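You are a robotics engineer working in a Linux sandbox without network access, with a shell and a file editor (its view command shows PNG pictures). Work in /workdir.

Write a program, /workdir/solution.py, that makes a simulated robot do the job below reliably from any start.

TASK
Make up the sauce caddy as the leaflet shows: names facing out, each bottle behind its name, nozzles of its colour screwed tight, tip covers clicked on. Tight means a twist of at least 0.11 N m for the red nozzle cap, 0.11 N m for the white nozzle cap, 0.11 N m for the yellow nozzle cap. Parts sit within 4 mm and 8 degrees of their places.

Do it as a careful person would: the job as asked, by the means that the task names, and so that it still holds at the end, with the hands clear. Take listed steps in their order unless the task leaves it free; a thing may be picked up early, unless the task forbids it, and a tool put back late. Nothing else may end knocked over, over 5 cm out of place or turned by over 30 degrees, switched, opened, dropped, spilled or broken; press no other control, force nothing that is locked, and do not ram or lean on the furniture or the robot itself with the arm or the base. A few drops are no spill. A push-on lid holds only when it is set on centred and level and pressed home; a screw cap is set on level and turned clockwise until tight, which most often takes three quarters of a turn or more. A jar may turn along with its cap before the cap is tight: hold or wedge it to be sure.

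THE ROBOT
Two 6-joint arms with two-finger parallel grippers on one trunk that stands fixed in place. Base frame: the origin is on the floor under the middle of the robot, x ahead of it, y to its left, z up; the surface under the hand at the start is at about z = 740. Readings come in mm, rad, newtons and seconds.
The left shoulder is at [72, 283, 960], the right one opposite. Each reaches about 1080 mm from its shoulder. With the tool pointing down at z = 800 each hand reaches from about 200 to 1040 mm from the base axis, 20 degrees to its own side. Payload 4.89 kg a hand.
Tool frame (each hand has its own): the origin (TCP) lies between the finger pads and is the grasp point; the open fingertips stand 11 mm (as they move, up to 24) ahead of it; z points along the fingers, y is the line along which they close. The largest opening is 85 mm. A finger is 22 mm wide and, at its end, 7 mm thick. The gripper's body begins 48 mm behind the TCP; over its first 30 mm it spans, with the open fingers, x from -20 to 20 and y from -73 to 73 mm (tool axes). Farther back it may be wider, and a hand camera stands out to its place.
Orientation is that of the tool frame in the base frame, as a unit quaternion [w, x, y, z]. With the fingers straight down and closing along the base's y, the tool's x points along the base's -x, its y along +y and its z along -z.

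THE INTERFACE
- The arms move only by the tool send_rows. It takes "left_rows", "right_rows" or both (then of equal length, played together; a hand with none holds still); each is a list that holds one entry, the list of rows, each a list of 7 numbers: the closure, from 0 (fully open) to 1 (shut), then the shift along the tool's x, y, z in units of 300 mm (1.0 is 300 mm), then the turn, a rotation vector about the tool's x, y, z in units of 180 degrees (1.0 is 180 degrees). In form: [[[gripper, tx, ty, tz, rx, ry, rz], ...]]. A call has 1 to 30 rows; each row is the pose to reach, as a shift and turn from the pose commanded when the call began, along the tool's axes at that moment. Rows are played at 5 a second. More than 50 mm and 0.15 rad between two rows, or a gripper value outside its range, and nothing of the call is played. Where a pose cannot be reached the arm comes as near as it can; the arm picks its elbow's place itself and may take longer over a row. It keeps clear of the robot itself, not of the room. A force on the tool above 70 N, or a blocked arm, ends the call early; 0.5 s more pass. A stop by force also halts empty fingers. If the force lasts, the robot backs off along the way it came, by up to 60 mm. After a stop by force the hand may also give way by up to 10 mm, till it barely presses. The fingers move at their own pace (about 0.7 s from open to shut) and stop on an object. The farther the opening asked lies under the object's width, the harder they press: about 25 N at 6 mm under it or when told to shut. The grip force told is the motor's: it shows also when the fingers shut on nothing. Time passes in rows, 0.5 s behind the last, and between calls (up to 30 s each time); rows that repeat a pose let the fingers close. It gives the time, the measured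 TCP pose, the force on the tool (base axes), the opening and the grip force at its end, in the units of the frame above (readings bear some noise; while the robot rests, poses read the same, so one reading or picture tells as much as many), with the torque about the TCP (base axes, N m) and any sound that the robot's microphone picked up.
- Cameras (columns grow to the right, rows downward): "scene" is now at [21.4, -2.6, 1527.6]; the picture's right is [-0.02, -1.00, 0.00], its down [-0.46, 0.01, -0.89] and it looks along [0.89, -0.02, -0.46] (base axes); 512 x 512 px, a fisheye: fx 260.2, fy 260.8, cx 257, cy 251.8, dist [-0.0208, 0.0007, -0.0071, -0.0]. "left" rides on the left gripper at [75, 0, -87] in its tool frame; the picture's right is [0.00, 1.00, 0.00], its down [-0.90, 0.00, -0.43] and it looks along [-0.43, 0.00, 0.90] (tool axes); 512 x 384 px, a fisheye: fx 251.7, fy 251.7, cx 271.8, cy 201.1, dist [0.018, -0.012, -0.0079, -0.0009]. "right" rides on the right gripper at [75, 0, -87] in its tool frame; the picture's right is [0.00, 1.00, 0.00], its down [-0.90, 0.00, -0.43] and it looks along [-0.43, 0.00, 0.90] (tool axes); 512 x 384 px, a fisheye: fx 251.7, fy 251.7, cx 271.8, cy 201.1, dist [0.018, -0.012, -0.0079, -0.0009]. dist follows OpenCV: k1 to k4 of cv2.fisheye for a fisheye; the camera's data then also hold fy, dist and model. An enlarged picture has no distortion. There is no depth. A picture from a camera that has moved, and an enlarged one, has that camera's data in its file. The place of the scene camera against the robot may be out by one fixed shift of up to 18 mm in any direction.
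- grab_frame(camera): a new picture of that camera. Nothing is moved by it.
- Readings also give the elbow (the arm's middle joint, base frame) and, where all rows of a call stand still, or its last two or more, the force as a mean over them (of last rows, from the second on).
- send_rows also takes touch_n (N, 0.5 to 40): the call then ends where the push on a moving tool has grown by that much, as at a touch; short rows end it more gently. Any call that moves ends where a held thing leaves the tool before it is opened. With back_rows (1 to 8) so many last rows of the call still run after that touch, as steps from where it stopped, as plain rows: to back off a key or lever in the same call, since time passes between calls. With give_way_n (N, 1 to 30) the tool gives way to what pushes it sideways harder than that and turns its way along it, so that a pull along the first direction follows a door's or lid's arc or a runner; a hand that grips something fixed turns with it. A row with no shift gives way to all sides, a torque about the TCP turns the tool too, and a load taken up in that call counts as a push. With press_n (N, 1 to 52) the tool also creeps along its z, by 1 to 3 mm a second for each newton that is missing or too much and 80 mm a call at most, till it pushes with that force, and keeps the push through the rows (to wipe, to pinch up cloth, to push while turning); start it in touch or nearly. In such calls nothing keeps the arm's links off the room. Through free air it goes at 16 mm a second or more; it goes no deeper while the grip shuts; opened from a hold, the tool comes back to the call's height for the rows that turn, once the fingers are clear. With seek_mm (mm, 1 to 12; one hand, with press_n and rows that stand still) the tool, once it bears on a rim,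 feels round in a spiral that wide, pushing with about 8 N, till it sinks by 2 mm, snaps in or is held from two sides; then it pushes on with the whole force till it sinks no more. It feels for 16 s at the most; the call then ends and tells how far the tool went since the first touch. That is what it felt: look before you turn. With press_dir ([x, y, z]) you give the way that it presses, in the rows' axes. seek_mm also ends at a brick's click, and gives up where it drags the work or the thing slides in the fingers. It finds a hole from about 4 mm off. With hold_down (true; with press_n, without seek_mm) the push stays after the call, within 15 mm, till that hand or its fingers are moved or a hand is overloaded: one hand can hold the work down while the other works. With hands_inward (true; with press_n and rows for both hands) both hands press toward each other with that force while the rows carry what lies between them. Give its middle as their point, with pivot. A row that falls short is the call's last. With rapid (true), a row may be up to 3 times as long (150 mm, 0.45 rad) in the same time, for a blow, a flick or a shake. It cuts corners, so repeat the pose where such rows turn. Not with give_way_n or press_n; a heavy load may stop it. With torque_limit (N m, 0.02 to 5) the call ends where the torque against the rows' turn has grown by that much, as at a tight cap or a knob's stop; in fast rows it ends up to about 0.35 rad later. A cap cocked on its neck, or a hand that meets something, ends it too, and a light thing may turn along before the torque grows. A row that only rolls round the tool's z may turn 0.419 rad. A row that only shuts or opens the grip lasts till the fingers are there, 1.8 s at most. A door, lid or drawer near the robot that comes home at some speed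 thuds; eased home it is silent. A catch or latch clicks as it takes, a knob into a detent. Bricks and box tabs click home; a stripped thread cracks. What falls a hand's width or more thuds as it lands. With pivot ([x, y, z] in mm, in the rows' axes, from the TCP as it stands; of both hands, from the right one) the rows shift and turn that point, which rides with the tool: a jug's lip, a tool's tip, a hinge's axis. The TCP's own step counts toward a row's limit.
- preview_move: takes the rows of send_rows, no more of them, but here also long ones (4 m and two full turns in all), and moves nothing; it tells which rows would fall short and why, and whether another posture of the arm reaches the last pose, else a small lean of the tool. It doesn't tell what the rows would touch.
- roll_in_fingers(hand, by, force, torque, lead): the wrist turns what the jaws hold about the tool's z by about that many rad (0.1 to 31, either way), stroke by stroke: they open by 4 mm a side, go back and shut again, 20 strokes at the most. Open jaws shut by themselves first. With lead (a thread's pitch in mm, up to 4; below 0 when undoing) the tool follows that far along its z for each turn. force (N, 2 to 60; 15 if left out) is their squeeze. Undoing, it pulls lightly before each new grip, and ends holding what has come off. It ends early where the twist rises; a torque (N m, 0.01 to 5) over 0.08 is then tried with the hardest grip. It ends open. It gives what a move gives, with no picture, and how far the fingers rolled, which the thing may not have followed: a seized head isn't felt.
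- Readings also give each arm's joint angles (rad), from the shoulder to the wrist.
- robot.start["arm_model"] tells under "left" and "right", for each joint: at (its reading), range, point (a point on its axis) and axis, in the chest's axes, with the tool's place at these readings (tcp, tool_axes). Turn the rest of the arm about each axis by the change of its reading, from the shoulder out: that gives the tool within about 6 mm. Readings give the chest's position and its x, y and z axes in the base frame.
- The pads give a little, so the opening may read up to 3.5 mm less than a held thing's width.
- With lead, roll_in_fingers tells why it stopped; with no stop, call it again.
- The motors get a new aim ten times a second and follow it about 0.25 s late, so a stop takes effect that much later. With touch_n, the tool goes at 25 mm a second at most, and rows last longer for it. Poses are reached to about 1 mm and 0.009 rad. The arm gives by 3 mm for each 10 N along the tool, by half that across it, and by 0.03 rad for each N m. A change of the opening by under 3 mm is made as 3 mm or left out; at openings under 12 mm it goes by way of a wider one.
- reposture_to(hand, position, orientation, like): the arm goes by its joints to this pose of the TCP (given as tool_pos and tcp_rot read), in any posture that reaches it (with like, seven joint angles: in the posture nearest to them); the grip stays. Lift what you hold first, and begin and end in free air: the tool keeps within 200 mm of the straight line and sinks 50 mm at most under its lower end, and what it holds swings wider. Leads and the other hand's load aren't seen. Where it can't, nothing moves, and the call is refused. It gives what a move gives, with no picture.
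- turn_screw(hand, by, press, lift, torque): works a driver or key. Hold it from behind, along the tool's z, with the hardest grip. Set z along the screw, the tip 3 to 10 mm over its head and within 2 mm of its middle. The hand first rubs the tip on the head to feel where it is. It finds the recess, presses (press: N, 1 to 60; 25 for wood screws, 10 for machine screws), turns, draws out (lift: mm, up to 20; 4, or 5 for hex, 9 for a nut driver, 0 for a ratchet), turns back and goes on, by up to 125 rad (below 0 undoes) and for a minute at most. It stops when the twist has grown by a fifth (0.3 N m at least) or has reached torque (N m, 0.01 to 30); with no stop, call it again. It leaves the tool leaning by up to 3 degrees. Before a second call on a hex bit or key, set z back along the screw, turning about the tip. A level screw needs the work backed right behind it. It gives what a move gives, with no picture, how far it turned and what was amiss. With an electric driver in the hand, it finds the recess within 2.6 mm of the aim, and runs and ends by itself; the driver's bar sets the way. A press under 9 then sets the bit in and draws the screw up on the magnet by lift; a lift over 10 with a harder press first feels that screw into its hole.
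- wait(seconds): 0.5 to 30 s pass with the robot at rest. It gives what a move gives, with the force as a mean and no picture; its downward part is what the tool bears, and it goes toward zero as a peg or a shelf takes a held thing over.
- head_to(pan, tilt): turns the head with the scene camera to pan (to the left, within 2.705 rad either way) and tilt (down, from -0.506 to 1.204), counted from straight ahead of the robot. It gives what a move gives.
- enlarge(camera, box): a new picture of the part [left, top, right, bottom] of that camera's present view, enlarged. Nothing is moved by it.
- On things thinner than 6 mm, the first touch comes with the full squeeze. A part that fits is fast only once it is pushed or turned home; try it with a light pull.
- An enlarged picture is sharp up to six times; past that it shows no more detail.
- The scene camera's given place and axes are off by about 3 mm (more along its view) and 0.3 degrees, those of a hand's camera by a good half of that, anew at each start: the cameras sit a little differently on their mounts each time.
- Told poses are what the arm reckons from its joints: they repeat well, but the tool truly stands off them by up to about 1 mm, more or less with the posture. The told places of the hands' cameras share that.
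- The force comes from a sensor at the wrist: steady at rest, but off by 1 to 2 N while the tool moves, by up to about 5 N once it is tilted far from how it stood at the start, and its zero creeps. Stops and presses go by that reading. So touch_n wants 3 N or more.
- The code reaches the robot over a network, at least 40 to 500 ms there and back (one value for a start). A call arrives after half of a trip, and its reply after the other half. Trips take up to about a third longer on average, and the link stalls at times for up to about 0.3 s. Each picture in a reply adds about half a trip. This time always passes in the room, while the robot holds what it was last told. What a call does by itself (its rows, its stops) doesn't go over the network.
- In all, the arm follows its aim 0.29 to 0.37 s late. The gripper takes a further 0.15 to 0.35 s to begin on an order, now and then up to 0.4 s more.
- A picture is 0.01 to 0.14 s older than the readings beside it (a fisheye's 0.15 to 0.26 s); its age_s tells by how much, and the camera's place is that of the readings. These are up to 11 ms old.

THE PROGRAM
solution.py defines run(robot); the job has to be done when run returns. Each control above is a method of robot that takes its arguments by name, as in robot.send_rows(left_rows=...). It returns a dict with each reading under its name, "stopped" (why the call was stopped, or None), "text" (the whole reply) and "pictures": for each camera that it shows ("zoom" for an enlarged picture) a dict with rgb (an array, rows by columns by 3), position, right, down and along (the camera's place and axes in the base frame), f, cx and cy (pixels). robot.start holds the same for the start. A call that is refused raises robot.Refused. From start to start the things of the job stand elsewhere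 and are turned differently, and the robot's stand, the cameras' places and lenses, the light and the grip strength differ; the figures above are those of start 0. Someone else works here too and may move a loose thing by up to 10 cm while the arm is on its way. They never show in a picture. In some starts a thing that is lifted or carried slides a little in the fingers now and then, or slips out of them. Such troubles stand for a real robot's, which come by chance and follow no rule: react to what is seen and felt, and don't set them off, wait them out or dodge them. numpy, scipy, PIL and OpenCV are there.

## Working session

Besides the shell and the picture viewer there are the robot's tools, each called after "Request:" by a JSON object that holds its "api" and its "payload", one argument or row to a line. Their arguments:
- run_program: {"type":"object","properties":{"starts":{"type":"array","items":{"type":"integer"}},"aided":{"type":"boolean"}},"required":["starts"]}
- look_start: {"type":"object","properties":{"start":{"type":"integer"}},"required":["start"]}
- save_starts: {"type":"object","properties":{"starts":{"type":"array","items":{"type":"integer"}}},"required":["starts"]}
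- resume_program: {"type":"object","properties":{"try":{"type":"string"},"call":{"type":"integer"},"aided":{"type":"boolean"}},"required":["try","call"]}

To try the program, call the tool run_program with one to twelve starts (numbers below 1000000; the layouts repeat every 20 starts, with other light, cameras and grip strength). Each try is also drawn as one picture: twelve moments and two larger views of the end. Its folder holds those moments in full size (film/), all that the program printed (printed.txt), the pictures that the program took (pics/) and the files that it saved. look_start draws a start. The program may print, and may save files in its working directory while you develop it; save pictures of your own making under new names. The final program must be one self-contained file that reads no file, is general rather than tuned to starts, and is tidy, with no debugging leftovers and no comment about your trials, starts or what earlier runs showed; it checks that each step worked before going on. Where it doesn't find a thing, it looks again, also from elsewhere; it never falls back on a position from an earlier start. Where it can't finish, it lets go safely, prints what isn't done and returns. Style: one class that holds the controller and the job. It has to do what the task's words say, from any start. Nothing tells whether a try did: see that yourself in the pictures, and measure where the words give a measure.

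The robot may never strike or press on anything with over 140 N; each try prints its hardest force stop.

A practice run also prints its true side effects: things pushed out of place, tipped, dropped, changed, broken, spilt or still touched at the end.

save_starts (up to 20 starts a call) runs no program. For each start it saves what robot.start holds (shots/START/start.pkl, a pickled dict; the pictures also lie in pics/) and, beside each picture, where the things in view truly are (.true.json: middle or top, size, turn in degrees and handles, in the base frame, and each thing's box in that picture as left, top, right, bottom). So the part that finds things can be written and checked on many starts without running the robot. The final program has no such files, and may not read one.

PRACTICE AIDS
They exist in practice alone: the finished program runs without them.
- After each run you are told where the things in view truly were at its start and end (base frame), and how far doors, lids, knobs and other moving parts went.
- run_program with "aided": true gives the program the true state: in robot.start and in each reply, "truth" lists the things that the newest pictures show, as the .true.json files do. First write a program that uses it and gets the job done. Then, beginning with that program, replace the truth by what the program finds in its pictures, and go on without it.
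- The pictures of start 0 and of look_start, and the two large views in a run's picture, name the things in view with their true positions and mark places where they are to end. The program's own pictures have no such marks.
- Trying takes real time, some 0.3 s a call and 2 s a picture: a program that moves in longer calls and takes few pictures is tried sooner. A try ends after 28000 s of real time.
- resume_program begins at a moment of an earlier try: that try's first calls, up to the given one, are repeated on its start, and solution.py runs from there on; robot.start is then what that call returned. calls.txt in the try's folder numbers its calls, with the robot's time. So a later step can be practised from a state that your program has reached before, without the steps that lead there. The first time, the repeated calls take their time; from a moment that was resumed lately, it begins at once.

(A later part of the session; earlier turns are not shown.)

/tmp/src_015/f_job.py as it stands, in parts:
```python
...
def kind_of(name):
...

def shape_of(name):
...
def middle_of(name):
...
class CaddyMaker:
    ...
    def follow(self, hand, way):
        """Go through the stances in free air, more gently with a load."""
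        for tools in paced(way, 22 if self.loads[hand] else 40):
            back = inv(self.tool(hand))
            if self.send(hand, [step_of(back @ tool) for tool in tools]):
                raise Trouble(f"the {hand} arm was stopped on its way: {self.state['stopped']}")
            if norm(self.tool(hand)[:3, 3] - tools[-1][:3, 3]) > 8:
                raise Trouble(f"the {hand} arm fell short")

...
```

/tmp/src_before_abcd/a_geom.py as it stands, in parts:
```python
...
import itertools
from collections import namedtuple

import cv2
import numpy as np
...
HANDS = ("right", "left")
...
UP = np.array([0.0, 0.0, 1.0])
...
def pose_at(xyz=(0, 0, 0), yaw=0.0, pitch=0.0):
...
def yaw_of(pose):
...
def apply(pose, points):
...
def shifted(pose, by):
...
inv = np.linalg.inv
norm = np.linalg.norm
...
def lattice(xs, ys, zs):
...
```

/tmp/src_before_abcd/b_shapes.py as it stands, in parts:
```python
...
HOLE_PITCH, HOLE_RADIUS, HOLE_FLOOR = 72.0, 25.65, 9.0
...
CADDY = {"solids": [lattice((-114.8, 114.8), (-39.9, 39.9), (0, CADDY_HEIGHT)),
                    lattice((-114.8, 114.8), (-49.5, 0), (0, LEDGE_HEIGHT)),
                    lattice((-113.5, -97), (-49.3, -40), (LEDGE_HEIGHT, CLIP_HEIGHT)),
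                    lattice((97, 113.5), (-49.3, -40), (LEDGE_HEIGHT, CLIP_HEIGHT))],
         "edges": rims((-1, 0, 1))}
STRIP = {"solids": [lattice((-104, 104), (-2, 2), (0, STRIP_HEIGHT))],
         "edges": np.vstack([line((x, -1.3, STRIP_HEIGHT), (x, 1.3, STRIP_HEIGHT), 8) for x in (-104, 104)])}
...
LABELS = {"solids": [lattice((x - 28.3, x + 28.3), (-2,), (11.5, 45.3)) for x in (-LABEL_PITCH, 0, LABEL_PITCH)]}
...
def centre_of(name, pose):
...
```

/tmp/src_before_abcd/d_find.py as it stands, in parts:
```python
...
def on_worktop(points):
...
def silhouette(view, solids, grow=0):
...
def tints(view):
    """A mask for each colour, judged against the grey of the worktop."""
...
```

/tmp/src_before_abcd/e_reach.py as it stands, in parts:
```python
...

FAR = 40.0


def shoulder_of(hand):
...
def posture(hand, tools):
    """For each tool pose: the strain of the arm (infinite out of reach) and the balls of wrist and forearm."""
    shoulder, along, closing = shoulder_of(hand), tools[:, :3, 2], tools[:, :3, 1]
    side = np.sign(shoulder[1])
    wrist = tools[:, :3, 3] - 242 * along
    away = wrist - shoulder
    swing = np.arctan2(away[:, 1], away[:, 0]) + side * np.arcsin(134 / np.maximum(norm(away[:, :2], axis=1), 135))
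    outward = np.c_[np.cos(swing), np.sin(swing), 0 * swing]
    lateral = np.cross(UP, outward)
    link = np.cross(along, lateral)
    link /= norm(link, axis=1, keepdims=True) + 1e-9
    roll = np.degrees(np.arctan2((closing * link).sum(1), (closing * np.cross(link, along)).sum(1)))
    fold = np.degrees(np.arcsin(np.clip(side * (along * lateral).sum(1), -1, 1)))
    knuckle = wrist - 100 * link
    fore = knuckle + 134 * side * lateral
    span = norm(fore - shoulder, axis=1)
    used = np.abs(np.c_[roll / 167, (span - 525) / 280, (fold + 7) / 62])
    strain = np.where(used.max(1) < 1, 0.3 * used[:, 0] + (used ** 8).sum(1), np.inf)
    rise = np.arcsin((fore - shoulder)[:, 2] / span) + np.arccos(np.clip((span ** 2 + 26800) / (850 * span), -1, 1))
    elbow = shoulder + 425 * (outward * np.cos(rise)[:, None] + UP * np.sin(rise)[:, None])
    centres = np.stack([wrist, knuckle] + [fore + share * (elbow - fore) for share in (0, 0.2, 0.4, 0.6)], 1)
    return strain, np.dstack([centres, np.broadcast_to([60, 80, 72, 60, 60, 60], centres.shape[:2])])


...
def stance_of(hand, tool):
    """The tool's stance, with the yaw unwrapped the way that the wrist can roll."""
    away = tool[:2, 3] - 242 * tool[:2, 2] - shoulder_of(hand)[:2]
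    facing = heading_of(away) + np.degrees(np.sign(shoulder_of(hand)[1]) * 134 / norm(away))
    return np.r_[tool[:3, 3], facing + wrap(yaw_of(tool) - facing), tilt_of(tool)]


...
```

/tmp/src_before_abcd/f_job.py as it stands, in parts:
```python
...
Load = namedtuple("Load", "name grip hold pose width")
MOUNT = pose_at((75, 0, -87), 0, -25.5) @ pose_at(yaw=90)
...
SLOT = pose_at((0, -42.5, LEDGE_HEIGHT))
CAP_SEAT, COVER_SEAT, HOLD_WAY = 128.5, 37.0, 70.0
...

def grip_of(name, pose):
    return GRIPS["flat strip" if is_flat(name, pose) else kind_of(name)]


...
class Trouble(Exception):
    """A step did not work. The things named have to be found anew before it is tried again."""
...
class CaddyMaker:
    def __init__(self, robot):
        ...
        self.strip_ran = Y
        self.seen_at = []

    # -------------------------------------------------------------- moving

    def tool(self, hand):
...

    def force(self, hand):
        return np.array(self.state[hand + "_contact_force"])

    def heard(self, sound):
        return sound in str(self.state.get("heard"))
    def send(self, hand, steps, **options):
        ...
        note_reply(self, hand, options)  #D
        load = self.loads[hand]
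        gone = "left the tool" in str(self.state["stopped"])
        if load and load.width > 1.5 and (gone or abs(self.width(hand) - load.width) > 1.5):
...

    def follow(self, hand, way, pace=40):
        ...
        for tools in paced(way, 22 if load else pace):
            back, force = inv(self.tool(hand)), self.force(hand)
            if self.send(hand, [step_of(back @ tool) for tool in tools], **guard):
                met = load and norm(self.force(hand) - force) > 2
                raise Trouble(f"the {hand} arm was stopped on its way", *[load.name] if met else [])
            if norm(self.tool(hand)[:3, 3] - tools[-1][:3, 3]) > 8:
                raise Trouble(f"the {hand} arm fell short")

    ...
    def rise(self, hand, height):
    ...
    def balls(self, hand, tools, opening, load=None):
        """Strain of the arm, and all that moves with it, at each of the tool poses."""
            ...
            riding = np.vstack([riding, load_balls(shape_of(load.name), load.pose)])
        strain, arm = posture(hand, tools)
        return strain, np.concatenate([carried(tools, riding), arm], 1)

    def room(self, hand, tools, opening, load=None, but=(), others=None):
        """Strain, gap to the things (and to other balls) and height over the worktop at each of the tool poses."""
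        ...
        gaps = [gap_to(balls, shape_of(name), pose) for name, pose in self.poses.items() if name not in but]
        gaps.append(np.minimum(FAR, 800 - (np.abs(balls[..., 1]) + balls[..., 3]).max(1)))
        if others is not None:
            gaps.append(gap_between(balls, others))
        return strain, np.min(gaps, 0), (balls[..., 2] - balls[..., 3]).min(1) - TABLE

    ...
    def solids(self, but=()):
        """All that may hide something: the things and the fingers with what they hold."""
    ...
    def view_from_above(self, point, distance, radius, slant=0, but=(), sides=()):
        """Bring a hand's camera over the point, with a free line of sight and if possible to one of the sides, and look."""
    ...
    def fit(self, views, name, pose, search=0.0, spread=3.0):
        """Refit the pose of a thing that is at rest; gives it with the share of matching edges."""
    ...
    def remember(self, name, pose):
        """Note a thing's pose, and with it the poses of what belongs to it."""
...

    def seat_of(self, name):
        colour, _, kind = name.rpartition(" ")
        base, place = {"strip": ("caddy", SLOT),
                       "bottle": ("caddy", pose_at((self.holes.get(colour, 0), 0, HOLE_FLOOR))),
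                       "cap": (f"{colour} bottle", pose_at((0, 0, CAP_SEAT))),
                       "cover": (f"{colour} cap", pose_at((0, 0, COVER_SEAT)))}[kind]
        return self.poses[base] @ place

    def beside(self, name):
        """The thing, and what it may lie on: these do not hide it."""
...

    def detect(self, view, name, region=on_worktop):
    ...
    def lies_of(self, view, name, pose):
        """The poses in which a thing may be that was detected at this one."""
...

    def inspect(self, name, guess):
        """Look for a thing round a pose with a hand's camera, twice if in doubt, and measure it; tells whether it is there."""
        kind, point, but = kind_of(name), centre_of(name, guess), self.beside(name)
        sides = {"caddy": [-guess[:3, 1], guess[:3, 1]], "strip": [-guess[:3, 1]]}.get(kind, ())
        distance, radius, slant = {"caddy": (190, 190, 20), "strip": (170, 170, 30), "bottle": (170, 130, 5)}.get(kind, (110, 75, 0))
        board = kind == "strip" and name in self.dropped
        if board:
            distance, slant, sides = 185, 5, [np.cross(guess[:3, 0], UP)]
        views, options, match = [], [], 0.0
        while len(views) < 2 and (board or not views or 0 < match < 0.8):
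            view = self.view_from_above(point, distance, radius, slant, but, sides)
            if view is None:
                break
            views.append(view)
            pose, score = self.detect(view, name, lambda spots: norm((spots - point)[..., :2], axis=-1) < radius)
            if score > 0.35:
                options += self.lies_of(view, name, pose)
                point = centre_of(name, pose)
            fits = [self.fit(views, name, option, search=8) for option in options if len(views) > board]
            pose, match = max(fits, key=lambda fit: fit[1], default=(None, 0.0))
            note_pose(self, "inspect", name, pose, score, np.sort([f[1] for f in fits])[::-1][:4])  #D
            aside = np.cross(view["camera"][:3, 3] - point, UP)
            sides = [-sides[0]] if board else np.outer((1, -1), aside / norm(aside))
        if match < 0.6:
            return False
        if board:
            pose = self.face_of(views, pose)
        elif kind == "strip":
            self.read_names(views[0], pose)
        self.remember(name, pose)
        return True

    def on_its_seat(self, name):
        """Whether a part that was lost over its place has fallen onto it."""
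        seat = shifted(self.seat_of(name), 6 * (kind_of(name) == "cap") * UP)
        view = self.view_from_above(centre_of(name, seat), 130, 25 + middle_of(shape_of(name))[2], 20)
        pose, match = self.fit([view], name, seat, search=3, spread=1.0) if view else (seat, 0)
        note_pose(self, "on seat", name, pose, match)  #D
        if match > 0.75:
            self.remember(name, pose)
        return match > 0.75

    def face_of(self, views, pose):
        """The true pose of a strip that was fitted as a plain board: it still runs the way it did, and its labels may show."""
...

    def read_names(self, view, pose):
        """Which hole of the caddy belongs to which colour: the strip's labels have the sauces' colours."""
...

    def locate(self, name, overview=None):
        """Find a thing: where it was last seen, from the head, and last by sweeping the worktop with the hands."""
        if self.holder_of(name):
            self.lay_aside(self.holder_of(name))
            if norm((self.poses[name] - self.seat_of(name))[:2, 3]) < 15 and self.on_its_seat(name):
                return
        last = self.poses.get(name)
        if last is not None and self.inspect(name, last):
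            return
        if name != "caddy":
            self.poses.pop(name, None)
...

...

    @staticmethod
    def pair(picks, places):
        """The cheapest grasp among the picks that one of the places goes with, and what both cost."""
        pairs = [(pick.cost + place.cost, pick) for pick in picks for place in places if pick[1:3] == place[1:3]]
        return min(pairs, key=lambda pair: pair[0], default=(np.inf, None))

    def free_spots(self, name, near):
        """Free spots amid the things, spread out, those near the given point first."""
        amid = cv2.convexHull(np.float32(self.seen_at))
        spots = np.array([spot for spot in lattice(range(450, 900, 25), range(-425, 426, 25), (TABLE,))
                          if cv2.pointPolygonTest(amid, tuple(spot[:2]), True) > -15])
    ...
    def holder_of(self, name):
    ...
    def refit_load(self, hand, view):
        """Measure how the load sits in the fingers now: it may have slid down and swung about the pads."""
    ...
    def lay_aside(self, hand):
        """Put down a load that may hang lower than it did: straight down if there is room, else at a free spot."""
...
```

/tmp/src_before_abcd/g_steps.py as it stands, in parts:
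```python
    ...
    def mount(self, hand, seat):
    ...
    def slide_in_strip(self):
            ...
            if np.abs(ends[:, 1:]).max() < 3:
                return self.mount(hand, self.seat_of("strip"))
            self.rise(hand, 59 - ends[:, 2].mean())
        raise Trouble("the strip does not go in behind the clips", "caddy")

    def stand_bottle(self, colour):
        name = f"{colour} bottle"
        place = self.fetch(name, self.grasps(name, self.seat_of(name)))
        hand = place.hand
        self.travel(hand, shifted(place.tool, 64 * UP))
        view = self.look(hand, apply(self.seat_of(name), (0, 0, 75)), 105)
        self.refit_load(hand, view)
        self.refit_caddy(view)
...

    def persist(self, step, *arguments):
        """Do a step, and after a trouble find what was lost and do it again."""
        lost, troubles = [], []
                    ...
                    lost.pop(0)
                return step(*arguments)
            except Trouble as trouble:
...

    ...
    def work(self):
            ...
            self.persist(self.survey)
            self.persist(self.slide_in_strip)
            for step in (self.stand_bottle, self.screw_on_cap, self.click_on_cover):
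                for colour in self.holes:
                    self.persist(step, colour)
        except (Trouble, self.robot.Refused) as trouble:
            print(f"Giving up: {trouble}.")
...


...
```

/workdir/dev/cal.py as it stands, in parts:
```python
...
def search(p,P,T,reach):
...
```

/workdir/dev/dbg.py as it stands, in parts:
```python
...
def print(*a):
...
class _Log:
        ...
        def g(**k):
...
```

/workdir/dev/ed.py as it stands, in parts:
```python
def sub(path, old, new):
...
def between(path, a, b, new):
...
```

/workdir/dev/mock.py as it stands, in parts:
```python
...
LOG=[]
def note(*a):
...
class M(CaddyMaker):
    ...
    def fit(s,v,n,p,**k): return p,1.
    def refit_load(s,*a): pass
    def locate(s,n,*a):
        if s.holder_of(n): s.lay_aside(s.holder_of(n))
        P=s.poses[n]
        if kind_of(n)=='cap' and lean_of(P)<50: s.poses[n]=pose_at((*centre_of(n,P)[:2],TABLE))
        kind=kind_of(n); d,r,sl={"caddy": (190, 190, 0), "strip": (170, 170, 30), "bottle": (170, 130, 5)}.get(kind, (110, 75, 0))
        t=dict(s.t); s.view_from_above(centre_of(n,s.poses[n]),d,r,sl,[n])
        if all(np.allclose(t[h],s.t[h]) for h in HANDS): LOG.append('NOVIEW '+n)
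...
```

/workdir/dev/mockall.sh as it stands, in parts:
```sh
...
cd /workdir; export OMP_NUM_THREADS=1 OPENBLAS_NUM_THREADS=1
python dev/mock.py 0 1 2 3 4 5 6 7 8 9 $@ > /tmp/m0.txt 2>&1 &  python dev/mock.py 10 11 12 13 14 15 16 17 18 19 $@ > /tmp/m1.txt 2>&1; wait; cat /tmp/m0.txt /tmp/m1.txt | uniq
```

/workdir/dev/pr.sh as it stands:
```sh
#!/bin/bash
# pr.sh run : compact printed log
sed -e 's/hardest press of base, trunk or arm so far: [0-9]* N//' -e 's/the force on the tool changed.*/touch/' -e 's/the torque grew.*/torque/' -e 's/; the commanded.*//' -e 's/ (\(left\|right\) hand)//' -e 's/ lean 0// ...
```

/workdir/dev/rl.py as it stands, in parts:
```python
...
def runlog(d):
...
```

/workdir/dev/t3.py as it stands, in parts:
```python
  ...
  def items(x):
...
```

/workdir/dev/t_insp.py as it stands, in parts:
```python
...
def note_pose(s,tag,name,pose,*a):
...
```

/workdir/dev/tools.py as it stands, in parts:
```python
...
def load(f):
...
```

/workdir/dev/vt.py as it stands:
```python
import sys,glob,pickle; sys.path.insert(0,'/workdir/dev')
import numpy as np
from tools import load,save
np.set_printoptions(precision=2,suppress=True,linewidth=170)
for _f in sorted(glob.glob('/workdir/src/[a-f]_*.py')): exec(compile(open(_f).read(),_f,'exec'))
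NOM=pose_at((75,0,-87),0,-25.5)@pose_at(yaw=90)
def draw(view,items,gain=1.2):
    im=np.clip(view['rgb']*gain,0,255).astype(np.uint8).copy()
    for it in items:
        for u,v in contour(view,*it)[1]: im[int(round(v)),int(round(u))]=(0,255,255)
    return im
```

```bash
cd /workdir; p(){ bash dev/pr.sh $1 | awk -v a=$2 -v b=$3 '{n=substr($1,2)+0} n>=a && n<=b' | cut -c1-250; }; grep -n "robot's body\|other arm\|meet" runs/01[5-8]*/notes.txt | cut -c1-260 | awk -F: '!s[$1]++' ; ls runs/018_start16/ runs/018_start16/film; cat > /tmp/w.py <<'E'
import sys; sys.path.insert(0,'/workdir/dev')
from rl import *
out=[]
for d in sorted(glob.glob('/workdir/runs/01[5-8]*')):
    L,V=pickle.load(open(d+'/log.pkl','rb'))
    for i,(n,k,r) in enumerate(L):
        for h in HANDS:
            if h+'_rows' in k and h+'_tool_pos' in r:
                w,*xyz=r[h+'_tcp_rot']; T=pose_at(r[h+'_tool_pos']); T[:3,:3]=Rotation.from_quat([*xyz,w]).as_matrix()
                b=posture(h,T[None])[1][0]; g=norm(b[:,:2],axis=1)-b[:,3]
                out.append((g.min(),d[-11:],i,h,g.argmin(),b[g.argmin()].round(),'body' in r['text']))
out.sort(key=lambda o:o[0]); s=set()
for o in out:
    if (o[1],round(o[0]/10)) not in s: s.add((o[1],round(o[0]/10))); print(*o)
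    if len(s)>16: break
E
python /tmp/w.py
```

```text
runs/016_start8/notes.txt:42:#77    left {} [274.1, -218.4, 930.2] F [0.0, 0.4, 0.1] T [-0.06, 0.02, -0.01] w 85.20 left hand out of reach, approached as far as the arm can: row 10 (row 10: the arm would meet the other arm; short by 18.0 mm and 0.017 rad)
runs/018_start1/notes.txt:52:#113    left {} [300.0, -240.5, 931.2] F [0.2, -0.8, 0.2] T [0.07, 0.05, 0.03] w 85.20 left hand out of reach, approached as far as the arm can: row 5 (row 5: the arm would meet the other arm; short by 25.0 mm and 0.122 rad)
runs/018_start16/notes.txt:64:#134    right {} [338.8, 42.2, 881.9] F [-0.2, 0.3, 2.5] T [-0.02, 0.34, 0.0] w 60.10 right hand out of reach, approached as far as the arm can: row 12 (row 12: the arm would meet the robot's body; short by 7.0 mm and 0.017 rad)
runs/018_start16/:
calls.txt
film
film.png
log.pkl
notes.txt
pics
printed.txt
solution.py

runs/018_start16/film:
00_0s.png
01_29s.png
02_64s.png
03_94s.png
04_113s.png
05_134s.png
06_161s.png
07_203s.png
08_251s.png
09_314s.png
10_373s.png
11_433s.png
23.788148376516133 018_start16 146 right 1 [ 93. -45. 864.  80.] True
25.24903174542746 018_start16 158 right 1 [ 95. -46. 866.  80.] True
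29.757167682590463 017_start10 70 right 1 [  78.   78. 1139.   80.] False
113.8101549645059 /018_start1 98 left 1 [ 127.  147. 1154.   80.] False
133.87219811053177 /018_start1 113 left 1 [ 188. -102. 1123.   80.] False
137.83900686317125 /018_start1 110 left 1 [ 186. -114. 1124.   80.] False
138.9063031047868 018_start12 177 right 1 [219.  -9. 842.  80.] False
157.37332828001902 /018_start1 99 left 1 [ 164.  172. 1139.   80.] False
174.25460259448013 /017_start3 346 right 1 [247. -58. 947.  80.] False
179.0166571752855 /016_start8 78 left 1 [ 224. -130. 1172.   80.] False
181.2988524685705 018_start12 138 right 1 [261.  -5. 826.  80.] False
204.96684363377096 018_start12 176 right 1 [285.   2. 821.  80.] False
205.08665461337966 018_start12 141 right 1 [285.   1. 821.  80.] False
216.3081624940658 /017_start3 365 right 1 [296.   1. 844.  80.] False
222.1302990211571 018_start15 196 left 1 [299. -42. 839.  80.] False
222.92152106872334 018_start13 317 right 1 [302. -25. 843.  80.] False
223.44090140538992 /015_start2 248 left 1 [295. -69. 845.  80.] False
```

```bash
cd /workdir; cat > /tmp/e.py <<'E'
import sys; sys.path.insert(0,'/workdir/dev')
from ed import *
f='f_job.py'
sub(f,'''    def force(self, hand):
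        return np.array(self.state[hand + "_contact_force"])

''','')
sub(f,'''            back, force = inv(self.tool(hand)), self.force(hand)
''','''            back = inv(self.tool(hand))
''')
sub(f,'''                met = load and norm(self.force(hand) - force) > 2
                raise Trouble(f"the {hand} arm was stopped on its way", *[load.name] if met else [])
''','''                raise Trouble(f"the {hand} arm was stopped on its way", *[load.name] if load else [])
''')
sub(f,'''        self.seen_at = []
''','''        self.seen_at = []
        self.balked_at = {hand: [] for hand in HANDS}
''')
sub(f,'''        load = self.loads[hand]
        gone =''','''        if "out of reach" in self.state["text"]:
            self.balked_at[hand].append(apply(self.tool(hand), -WRIST * UP))
        load = self.loads[hand]
        gone =''')
sub(f,'''        strain, arm = posture(hand, tools)
''','''        strain, arm = posture(hand, tools)
        for wrist in self.balked_at[hand]:
            strain += 12 * np.maximum(0, 1 - norm(arm[:, 0, :3] - wrist, axis=1) / 90)
''')
sub(f,'''        gaps.append(np.minimum(FAR, 800 - (np.abs(balls[..., 1]) + balls[..., 3]).max(1)))
''','''        gaps.append(np.minimum(FAR, 800 - (np.abs(balls[..., 1]) + balls[..., 3]).max(1)))
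        gaps.append((norm(balls[..., :2], axis=-1) - balls[..., 3]).min(1) - TRUNK)
''')
sub('e_reach.py','FAR = 40.0\n','FAR = 40.0\nWRIST, TRUNK = 242.0, 70.0\n')
sub('e_reach.py','- 242 * along','- WRIST * along')
sub('e_reach.py','- 242 * tool[:2, 2]','- WRIST * tool[:2, 2]')
between(f,'    def inspect(self','    def face_of','''    def inspect(self, name, guess):
        """Look for a thing round a pose with a hand's camera, twice if in doubt, and measure it; tells whether it is there."""
        kind, point, but = kind_of(name), centre_of(name, guess), self.beside(name)
        distance, radius, slant = {"caddy": (190, 190, 20), "strip": (170, 170, 30), "bottle": (170, 130, 5)}.get(kind, (110, 75, 0))
        board = kind == "strip" and name in self.dropped
        two_sided = board or kind == "caddy"
        sides = [-guess[:3, 1]] if kind == "strip" else ()
        if board:
            distance, slant = 185, 5
        if two_sided:
            sides = np.outer((1, -1), np.cross(guess[:3, 0], UP))
        views, options, match = [], [], 0.0
        while len(views) < 2 and (two_sided or not views or 0 < match < 0.8):
            view = self.view_from_above(point, distance, radius, slant, but, sides)
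            if view is None:
                break
            views.append(view)
            pose, score = self.detect(view, name, lambda spots: on_worktop(spots) & (norm((spots - point)[..., :2], axis=-1) < radius))
            if score > 0.35:
                options += self.lies_of(view, name, pose)
                point, guess = centre_of(name, pose), pose
            fits = [self.fit(views, name, option, search=8) for option in options if len(views) > board]
            pose, match = max(fits, key=lambda fit: fit[1], default=(None, 0.0))
            note_pose(self, "inspect", name, pose, score, np.sort([f[1] for f in fits])[::-1][:4])  #D
            toward = view["camera"][:3, 3] - point
            sides = np.outer((1, -1), np.cross(guess[:3, 0] if two_sided else toward / norm(toward[:2]), UP))
            if two_sided:
                sides = sides[sides @ toward <= 0]
        if match < 0.6:
            return False
        if board:
            pose = self.face_of(views, pose)
        elif kind == "strip":
            self.holes = dict(zip(self.names_on(views[0], pose), (-HOLE_PITCH, 0, HOLE_PITCH)))
        elif kind == "caddy":
            pose = max((pose, pose @ pose_at(yaw=180)), key=lambda each: self.clips_shown(views, each))
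            pose = self.fit(views, name, pose, search=3)[0]
        self.remember(name, pose)
        return True

    def on_its_seat(self, name):
        """Whether the part is seen at its place: the strip with its names facing out, a cap loose on its neck."""
        seat = shifted(self.seat_of(name), 6 * (kind_of(name) == "cap") * UP)
        point, but = centre_of(name, seat), [name, "caddy"]
        if name == "strip":
            view = self.view_from_above(point, 170, 170, 30, but, [-seat[:3, 1]])
        else:
            view = self.view_from_above(point, 130, 25 + middle_of(shape_of(name))[2], 20, but)
        pose, match = self.fit([view], name, seat, search=3, spread=1.0) if view else (seat, 0)
        note_pose(self, "on seat", name, pose, match, (inv(seat) @ pose)[:3, 3])  #D
        if match < 0.7 or norm((pose - seat)[:3, 3]) > 4 or name == "strip" and self.names_on(view, pose) != tuple(self.holes):
            return False
        self.remember(name, pose)
        return True

    def clips_shown(self, views, pose):
        """How plainly the steel clips show, grey on the wood, where they are if the caddy has this pose."""
        shares = []
        for view in views:
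            body = silhouette(view, [apply(pose, CADDY["solids"][0])]) & ~silhouette(view, self.solids(but=["caddy"]))
            clips = body & silhouette(view, [apply(pose, solid) for solid in CADDY["solids"][2:]])
            if apply(inv(pose), view["camera"][:3, 3])[1] < -70 and clips.any():
                warmth = view["tones"][..., 1:].sum(2)
                shares.append(np.mean(warmth[clips] < 0.6 * np.median(warmth[body])))
        note("clips", yaw_of(pose), shares)  #D
        return max(shares, default=0.2)

''')
between(f,'    def read_names','    def locate','''    @staticmethod
    def names_on(view, pose):
        """The colours of the strip's labels, which are the sauces' own, from left to right; none if they do not show."""
        labels = [silhouette(view, [apply(pose, label)]) for label in LABELS["solids"]]
        shares = {colour: [tints(view)[colour][label].sum() / (label.sum() + 1) for label in labels] for colour in ("red", "yellow")}
        order = {int(np.argmax(each)): colour for colour, each in shares.items() if max(each) > 0.2}
        note("labels", np.array(list(shares.values())).ravel())  #D
        return tuple(order.get(k, "white") for k in range(3)) if len(order) == 2 else ()

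''')
E
python /tmp/e.py; grep -n "holes" src/*.py
```

```text
src/b_shapes.py:8:def rims(holes):
src/b_shapes.py:9:    return np.vstack([circle(HOLE_RADIUS, CADDY_HEIGHT, x=HOLE_PITCH * k) for k in holes])
src/f_job.py:79:        self.holes = {}
src/f_job.py:318:                       "bottle": ("caddy", pose_at((self.holes.get(colour, 0), 0, HOLE_FLOOR))),
src/f_job.py:380:            self.holes = dict(zip(self.names_on(views[0], pose), (-HOLE_PITCH, 0, HOLE_PITCH)))
src/f_job.py:397:        if match < 0.7 or norm((pose - seat)[:3, 3]) > 4 or name == "strip" and self.names_on(view, pose) != tuple(self.holes):
src/f_job.py:454:        if name == "strip" and self.holes:
src/g_steps.py:253:                for colour in self.holes:
```

```bash
cd /workdir; cat > /tmp/e.py <<'E'
import sys; sys.path.insert(0,'/workdir/dev')
from ed import *
f='f_job.py'
sub(f,'''            self.holes = dict(zip(self.names_on(views[0], pose), (-HOLE_PITCH, 0, HOLE_PITCH)))
''','''            self.holes = self.holes or dict(zip(self.names_on(views[0], pose), (-HOLE_PITCH, 0, HOLE_PITCH)))
            if not self.holes:
                return False
''')
sub(f,'''        views, options, match = [], [], 0.0
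''','''        views, options, match = [], [], 0.0
        if board and self.over_its_seat(name):
            options = [self.seat_of(name) @ pose_at((0, y, z), 0, pitch) for y, z, pitch in ((-3, 30, 0), (0, 15, 8), (0, 15, -8), (0, 0, 0))]
''')
between(f,'    def on_its_seat','    def clips_shown','''    def over_its_seat(self, name):
        return name in self.poses and "caddy" in self.poses and norm((self.poses[name] - self.seat_of(name))[:2, 3]) < 15

    def on_its_seat(self, name):
        """Whether the part is seen at its place: the strip with its names facing out, a cap loose on its neck."""
        seat = shifted(self.seat_of(name), 6 * (kind_of(name) == "cap") * UP)
        distance, radius = (170, 170) if name == "strip" else (130, 25 + middle_of(shape_of(name))[2])
        for side in apply(pose_at(yaw=yaw_of(self.poses["caddy"])), ((0.4, -1, 0), (-0.4, -1, 0))):
            view = self.view_from_above(centre_of(name, seat), distance, radius, 25, [name, "caddy"], [side])
            pose, match = self.fit([view], name, seat, search=3, spread=1.0) if view else (seat, 0)
            note_pose(self, "on seat", name, pose, match, (inv(seat) @ pose)[:3, 3])  #D
            if match > 0.7 and norm((pose - seat)[:3, 3]) < 4 and (name != "strip" or self.names_on(view, pose) == tuple(self.holes)):
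                self.poses[name] = seat if kind_of(name) in ("strip", "bottle") else pose
                return True
        return False

''')
sub(f,'''            self.lay_aside(self.holder_of(name))
            if norm((self.poses[name] - self.seat_of(name))[:2, 3]) < 15 and self.on_its_seat(name):
                return
''','''            self.lay_aside(self.holder_of(name))
        if name in self.dropped and self.over_its_seat(name) and self.on_its_seat(name):
            if kind_of(name) in ("strip", "bottle"):
                self.mounted.add(name)
                self.dropped.discard(name)
            return
''')
g='g_steps.py'
sub(g,'''                return self.mount(hand, self.seat_of("strip"))
            self.rise(hand, 59 - ends[:, 2].mean())
        raise Trouble("the strip does not go in behind the clips", "caddy")
''','''                break
            self.rise(hand, 59 - ends[:, 2].mean())
        else:
            raise Trouble("the strip does not go in behind the clips", "caddy")
        self.mount(hand, self.seat_of("strip"))
        if not self.on_its_seat("strip"):
            self.mounted.discard("strip")
            self.dropped.add("strip")
            raise Trouble("the strip is not seen in its slot", "caddy", "strip")
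''')
sub(g,'''    def persist(self, step, *arguments):
        """Do a step, and after a trouble find what was lost and do it again."""''','''    def persist(self, step, *name):
        """Do a step, and after a trouble find what was lost and do it again, unless its part has fallen into place."""''')
sub(g,'''                return step(*arguments)''','''                return self.mounted.intersection(name) or step(*name)''')
E
python /tmp/e.py; grep -n "colour" src/g_steps.py
```

```text
59:    def stand_bottle(self, colour):
60:        name = f"{colour} bottle"
167:    def screw_on_cap(self, colour):
168:        name, bottle = f"{colour} cap", f"{colour} bottle"
190:            note_tight(self, hand, other, colour)  #D
196:    def click_on_cover(self, colour):
198:        name, cap = f"{colour} cover", f"{colour} cap"
259:                for colour in self.holes:
260:                    self.persist(step, colour)
```

```bash
cd /workdir; cat > /tmp/e.py <<'E'
import sys; sys.path.insert(0,'/workdir/dev')
from ed import *
f='f_job.py'; g='g_steps.py'
sub(g,'def persist(self, step, *name):','def persist(self, step, name=None):')
sub(g,'''                return self.mounted.intersection(name) or step(*name)''','''                if name not in self.mounted:
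                    step()
                return''')
sub(g,'''            self.persist(self.slide_in_strip)
            for step in (self.stand_bottle, self.screw_on_cap, self.click_on_cover):
                for colour in self.holes:
                    self.persist(step, colour)
''','''            self.persist(self.slide_in_strip, "strip")
            for kind, step in (("bottle", self.stand_bottle), ("cap", self.screw_on_cap), ("cover", self.click_on_cover)):
                for colour in self.holes:
                    self.persist(partial(step, colour), f"{colour} {kind}")
''')
sub('a_geom.py','from collections import namedtuple\n','from collections import namedtuple\nfrom functools import partial\n')
between(f,'    def seat_of','    def beside','''    def seat_of(self, name):
        colour, _, kind = name.rpartition(" ")
        places = {"strip": SLOT, "bottle": pose_at((self.holes.get(colour, 0), 0, HOLE_FLOOR)),
                  "cap": pose_at((0, 0, CAP_SEAT)), "cover": pose_at((0, 0, COVER_SEAT))}
        return self.poses[base_of(name)] @ places[kind]

''')
sub(f,'''def grip_of(name''','''def base_of(name):
    """What a part is mounted on."""
    colour, _, kind = name.rpartition(" ")
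    return {"cap": f"{colour} bottle", "cover": f"{colour} cap"}.get(kind, "caddy")


def grip_of(name''')
sub(f,'''        return name in self.poses and "caddy" in self.poses and norm((self.poses[name] - self.seat_of(name))[:2, 3]) < 15''','''        return {name, base_of(name)} <= set(self.poses) and norm((self.poses[name] - self.seat_of(name))[:2, 3]) < 15''')
sub('dev/mock.py',"    def refit_load(s,*a): pass\n","    def refit_load(s,*a): pass\n    def on_its_seat(s,n):\n        s.names_on=lambda *a: tuple(s.holes); s.look=lambda *a:1; t=dict(s.t); r=super().on_its_seat(n)\n        e=apply(inv(s.seat_of(n)),[(s.t[h]@MOUNT)[:3,3] for h in HANDS if not np.allclose(t[h],s.t[h])])\n        if not len(e) or e[:,1].min()>-90: LOG.append('SEATVIEW %s'%e)\n        return r\n")
E
python /tmp/e.py; cat > /tmp/t.py <<'E'
import sys,re; sys.path.insert(0,'/workdir/dev')
from rl import *
import vt
out=[]
vt.note=lambda *a: out.append(a)
class R: start={}
class P(CaddyMaker):
    def __init__(s,v):
        super().__init__(R()); s.v=v; s.poses=dict(v['poses']); s.loads={h:l and Load(l[0],None,l[1],l[2],0) for h,l in v['loads'].items()}
    def tool(s,h): return s.v['tools'][h][0]
    def width(s,h): return s.v['tools'][h][1]
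for d in sorted(glob.glob('/workdir/runs/01[678]*')):
    L,V,F=runlog(d); txt=open(d+'/notes.txt').read() if glob.glob(d+'/notes.txt') else open(d+'/printed.txt').read()
    n=int(re.search(r'#(\d+) inspect caddy',txt).group(1)); v=V[n]; w=view(v); t=v['truth']['caddy']; p=P(v); out.clear()
    C=pose_at(np.array(t['centre'])-(0,0,24),t['yaw'])@pose_at((0,5,0))
    a,b=p.clips_shown([w],C),p.clips_shown([w],C@pose_at(yaw=180))
    m=re.search(r'#(\d+) inspect strip \[',txt); v=V[int(m.group(1))]; t=v['truth']['strip']
    S=pose_at(np.array(t['centre'])-(0,0,27.5),t['yaw'])
    print(d[-11:],'front %.2f back %.2f'%(a,b),'OK' if a>b else 'WRONG',apply(inv(C),w['camera'][:3,3]).round(),p.names_on(view(v),S),out[-1][1])
L,V,F=runlog('/workdir/runs/018_start1'); v=V[69]; p=P(v); w=view(v); p.dropped.add('strip')
for off,pitch in (((0,0,0),0),((0,-7,-10),0),((0,0,6),0),((0,0,-6),0),((0,0,15),8),((0,-3,30),0),((0,-9,0),0),((8,0,0),0)):
    seat=p.seat_of('strip')@pose_at(off,0,pitch); pose,m=p.fit([w],'strip',seat,search=3,spread=1.0); print(off,pitch,'%.2f'%m,(inv(seat)@pose)[:3,3],p.names_on(w,pose),out[-1][1])
E
python /tmp/t.py
```

```text
/016_start3 front 0.54 back 0.20 OK [ -39. -150.  254.] ('red', 'white', 'yellow') [0.63 0.   0.   0.   0.   0.95]
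/016_start4 front 0.53 back 0.20 OK [ -56. -143.  253.] ('red', 'white', 'yellow') [0.63 0.   0.   0.   0.   0.97]
/016_start5 front 0.43 back 0.20 OK [  59. -143.  255.] ('red', 'white', 'yellow') [0.7  0.   0.   0.   0.   0.95]
/016_start7 front 0.47 back 0.20 OK [ -47. -153.  256.] ('red', 'white', 'yellow') [0.66 0.   0.   0.   0.   0.95]
/016_start8 front 0.20 back 0.20 OK [-49. 139. 253.] ('red', 'white', 'yellow') [0.68 0.   0.   0.   0.   0.94]
/016_start9 front 0.56 back 0.20 OK [  39. -155.  254.] ('red', 'white', 'yellow') [0.67 0.   0.   0.   0.   0.96]
017_start10 front 0.55 back 0.20 OK [ -56. -152.  256.] ('red', 'white', 'yellow') [0.55 0.   0.   0.   0.   0.89]
017_start11 front 0.67 back 0.20 OK [ -43. -157.  253.] ('red', 'white', 'yellow') [0.6  0.   0.   0.   0.   0.92]
/017_start3 front 0.55 back 0.20 OK [ -39. -150.  254.] ('red', 'white', 'yellow') [0.65 0.   0.   0.   0.   0.94]
/017_start4 front 0.53 back 0.20 OK [ -57. -142.  254.] ('red', 'white', 'yellow') [0.63 0.   0.   0.   0.   0.97]
/017_start5 front 0.43 back 0.20 OK [  59. -142.  255.] ('red', 'white', 'yellow') [0.69 0.   0.   0.   0.   0.94]
/017_start7 front 0.47 back 0.20 OK [ -48. -152.  257.] ('red', 'white', 'yellow') [0.64 0.   0.   0.   0.   0.94]
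/017_start8 front 0.20 back 0.20 WRONG [-48. 139. 253.] ('red', 'white', 'yellow') [0.67 0.   0.   0.   0.   0.94]
/017_start9 front 0.54 back 0.20 OK [  39. -155.  253.] ('red', 'white', 'yellow') [0.65 0.   0.   0.   0.   0.95]
/018_start0 front 0.20 back 0.23 WRONG [ 92. 129. 254.] ('red', 'white', 'yellow') [0.59 0.   0.   0.   0.   0.95]
/018_start1 front 0.20 back 0.20 WRONG [ 60. 154. 257.] ('red', 'white', 'yellow') [0.63 0.   0.   0.   0.   0.95]
018_start12 front 0.79 back 0.20 OK [  87. -140.  256.] ('red', 'white', 'yellow') [0.59 0.   0.   0.   0.   0.89]
018_start13 front 0.45 back 0.20 OK [ -79. -141.  254.] ('red', 'white', 'yellow') [0.66 0.   0.   0.   0.   0.96]
018_start14 front 0.67 back 0.20 OK [  93. -134.  256.] ('red', 'white', 'yellow') [0.6 0.  0.  0.  0.  0.9]
018_start15 front 0.53 back 0.20 OK [ -60. -156.  254.] ('red', 'white', 'yellow') [0.69 0.   0.   0.   0.   0.92]
018_start16 front 0.20 back 0.20 WRONG [-60. 143. 255.] ('red', 'white', 'yellow') [0.63 0.   0.   0.   0.   0.91]
018_start17 front 0.62 back 0.20 OK [ -79. -156.  256.] ('red', 'white', 'yellow') [0.69 0.   0.   0.   0.   0.94]
018_start18 front 0.53 back 0.20 OK [ -49. -149.  257.] ('red', 'white', 'yellow') [0.59 0.   0.   0.   0.   0.94]
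018_start19 front 0.20 back 0.33 WRONG [-56. 139. 255.] ('red', 'white', 'yellow') [0.57 0.   0.   0.   0.   0.95]
/018_start6 front 0.52 back 0.20 OK [ -69. -144.  256.] ('red', 'white', 'yellow') [0.6  0.   0.   0.   0.   0.93]
/018_start7 front 0.46 back 0.20 OK [ -45. -152.  256.] ('red', 'white', 'yellow') [0.66 0.   0.   0.   0.   0.95]
(0, 0, 0) 0 0.99 [-0.16 -0.25 -0.82] ('red', 'white', 'yellow') [0.65 0.   0.   0.   0.   0.59]
(0, -7, -10) 0 0.88 [-3.16  5.36  0.83] ('red', 'white', 'yellow') [0.35 0.   0.   0.   0.   0.39]
(0, 0, 6) 0 0.90 [-6.33  2.2  -0.92] ('red', 'white', 'yellow') [0.53 0.   0.   0.   0.   0.65]
(0, 0, -6) 0 0.93 [3.82 2.48 0.66] ('red', 'white', 'yellow') [0.65 0.   0.   0.   0.   0.59]
(0, 0, 15) 8 0.57 [-1.13  0.44 -2.12] ('red', 'white', 'yellow') [0.31 0.   0.   0.   0.   0.55]
(0, -3, 30) 0 0.46 [-1.19 -0.82 -0.84] () [0.3 0.  0.  0.  0.  0.2]
(0, -9, 0) 0 0.65 [0.37 1.88 0.36] () [0.29 0.   0.   0.   0.06 0.11]
(8, 0, 0) 0 0.92 [-8.59 -0.82 -0.99] ('red', 'white', 'yellow') [0.63 0.   0.   0.   0.   0.57]
```

```bash
cd /workdir; cat > /tmp/t.py <<'E'
import sys,re; sys.path.insert(0,'/workdir/dev')
from rl import *
def sc(view,pose):
    body = silhouette(view, [apply(pose, CADDY["solids"][0])])
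    wall = silhouette(view, [apply(pose, lattice((-112, 112), (-40,), (3, 46)))])
    clips = silhouette(view, [apply(pose, solid) for solid in CADDY["solids"][2:]])
    warmth = view["tones"][..., 1:].sum(2); rgb=view['rgb']; hue=(rgb[...,0]-rgb[...,2])/(rgb[...,0]+rgb[...,2]+2)
    z=wall&clips
    return np.array([np.mean(warmth[z]<0.6*np.median(warmth[wall&~clips])),1-np.mean(tints(view)['wood'][z]),np.mean(hue[z]<0.6*np.median(hue[body])),np.mean(hue[z]<0.75*np.median(hue[body])),np.mean(hue[z])/np.median(hue[body])])
A={0:[],1:[]}
for d in sorted(glob.glob('/workdir/runs/01[35678]*')):
    try: L,V,F=runlog(d)
    except Exception as e: continue
    txt=open(d+'/notes.txt').read() if glob.glob(d+'/notes.txt') else open(d+'/printed.txt').read()
    for n in re.findall(r'#(\d+) inspect caddy',txt)[:1]:
        v=V[int(n)]; w=view(v); t=v['truth']['caddy']
        C=pose_at(np.array(t['centre'])-(0,0,24),t['yaw'])@pose_at((0,5,0)); y=apply(inv(C),w['camera'][:3,3])[1]
        if abs(y)>70: A[int(y>0)].append(sc(w,C if y<0 else C@pose_at(yaw=180)))
for k in A: print(k,len(A[k]),np.min(A[k],0),np.max(A[k],0))
E
python /tmp/t.py
```

```text
0 22 [0.34 0.34 0.33 0.38 0.4 ] [0.75 0.66 0.67 0.75 0.75]
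1 8 [0.03 0.03 0.02 0.06 0.85] [0.15 0.14 0.15 0.2  0.94]
```

```bash
cd /workdir; cat > /tmp/e.py <<'E'
import sys; sys.path.insert(0,'/workdir/dev')
from ed import *
f='f_job.py'; g='g_steps.py'
between(f,'    def clips_shown','    def face_of','''    def clips_shown(self, views, pose):
        """How plainly the steel clips show against the wood of the front, if the caddy has this pose."""
        shares = []
        for view in views:
            clips = silhouette(view, [apply(pose, solid) for solid in CADDY["solids"][2:]])
            clips &= silhouette(view, [apply(pose, CADDY_FRONT)]) & ~silhouette(view, self.solids(but=["caddy"]))
            if apply(inv(pose), view["camera"][:3, 3])[1] < -70 and clips.any():
                shares.append(1 - np.mean(tints(view)["wood"][clips]))
        note("clips", yaw_of(pose), np.array(shares))  #D
        return max(shares, default=0.23)

''')
sub('b_shapes.py','STRIP = {','CADDY_FRONT = lattice((-112, 112), (-40,), (3, 46))\nSTRIP = {')
E
python /tmp/e.py; cat dev/mockall.sh; time bash dev/mockall.sh
```

```text
#!/bin/bash
cd /workdir; export OMP_NUM_THREADS=1 OPENBLAS_NUM_THREADS=1
python dev/mock.py 0 1 2 3 4 5 6 7 8 9 $@ > /tmp/m0.txt 2>&1 &  python dev/mock.py 10 11 12 13 14 15 16 17 18 19 $@ > /tmp/m1.txt 2>&1; wait; cat /tmp/m0.txt /tmp/m1.txt | uniq
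The caddy is made up.
0 | ok | 239 | calls 459s cpu 5s | relay red cap
The caddy is made up.
1 | ok | 260 | calls 459s cpu 9s | SEATVIEW [[-491.62  400.88  457.5 ]
 [ 191.28  -40.66  203.09]]
The caddy is made up.
2 | ok | 222 | calls 424s cpu 9s
The caddy is made up.
3 | ok | 240 | calls 449s cpu 9s
The caddy is made up.
4 | ok | 225 | calls 447s cpu 7s
The caddy is made up.
5 | ok | 239 | calls 451s cpu 7s | relay yellow cap
The caddy is made up.
6 | ok | 235 | calls 423s cpu 6s
The caddy is made up.
7 | ok | 227 | calls 431s cpu 4s
The caddy is made up.
8 | ok | 252 | calls 448s cpu 14s
The caddy is made up.
9 | ok | 231 | calls 422s cpu 9s
The caddy is made up.
10 | ok | 239 | calls 440s cpu 7s
The caddy is made up.
11 | ok | 238 | calls 437s cpu 9s
The caddy is made up.
12 | ok | 236 | calls 428s cpu 9s | SEATVIEW [[126.79 -88.78 239.91]]
The caddy is made up.
13 | ok | 237 | calls 449s cpu 6s | relay white cap
The caddy is made up.
14 | ok | 229 | calls 450s cpu 4s
The caddy is made up.
15 | ok | 224 | calls 424s cpu 4s
The caddy is made up.
16 | ok | 235 | calls 432s cpu 8s
The caddy is made up.
17 | ok | 272 | calls 467s cpu 8s | relay red cap
The caddy is made up.
18 | ok | 250 | calls 456s cpu 7s | relay yellow cap
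The caddy is made up.
19 | ok | 237 | calls 443s cpu 4s | relay white cap
real	1m23.258s
user	2m31.696s
sys	0m1.407s
```

```bash
cd /workdir; cat > /tmp/e.py <<'E'
import sys; sys.path.insert(0,'/workdir/dev')
from ed import *
f='f_job.py'; g='g_steps.py'
sub(f,'''        for side in apply(pose_at(yaw=yaw_of(self.poses["caddy"])), ((0.4, -1, 0), (-0.4, -1, 0))):
            view = self.view_from_above(centre_of(name, seat), distance, radius, 25, [name, "caddy"], [side])
''','''        right, back = self.poses["caddy"][:3, :2].T
        for sides in ([-back], [0.6 * way * right - 0.8 * back for way in (1, -1)]):
            view = self.view_from_above(centre_of(name, seat), distance, radius, 25, [name, "caddy"], sides)
''')
E
python /tmp/e.py; python dev/mock.py 1 12 0 8; ./mkd.sh "CLOSE=0"
```

```text
The caddy is made up.
1 | ok | 260 | calls 456s cpu 8s
The caddy is made up.
12 | ok | 236 | calls 428s cpu 8s
The caddy is made up.
0 | ok | 239 | calls 459s cpu 4s | relay red cap
The caddy is made up.
8 | ok | 252 | calls 448s cpu 14s
```

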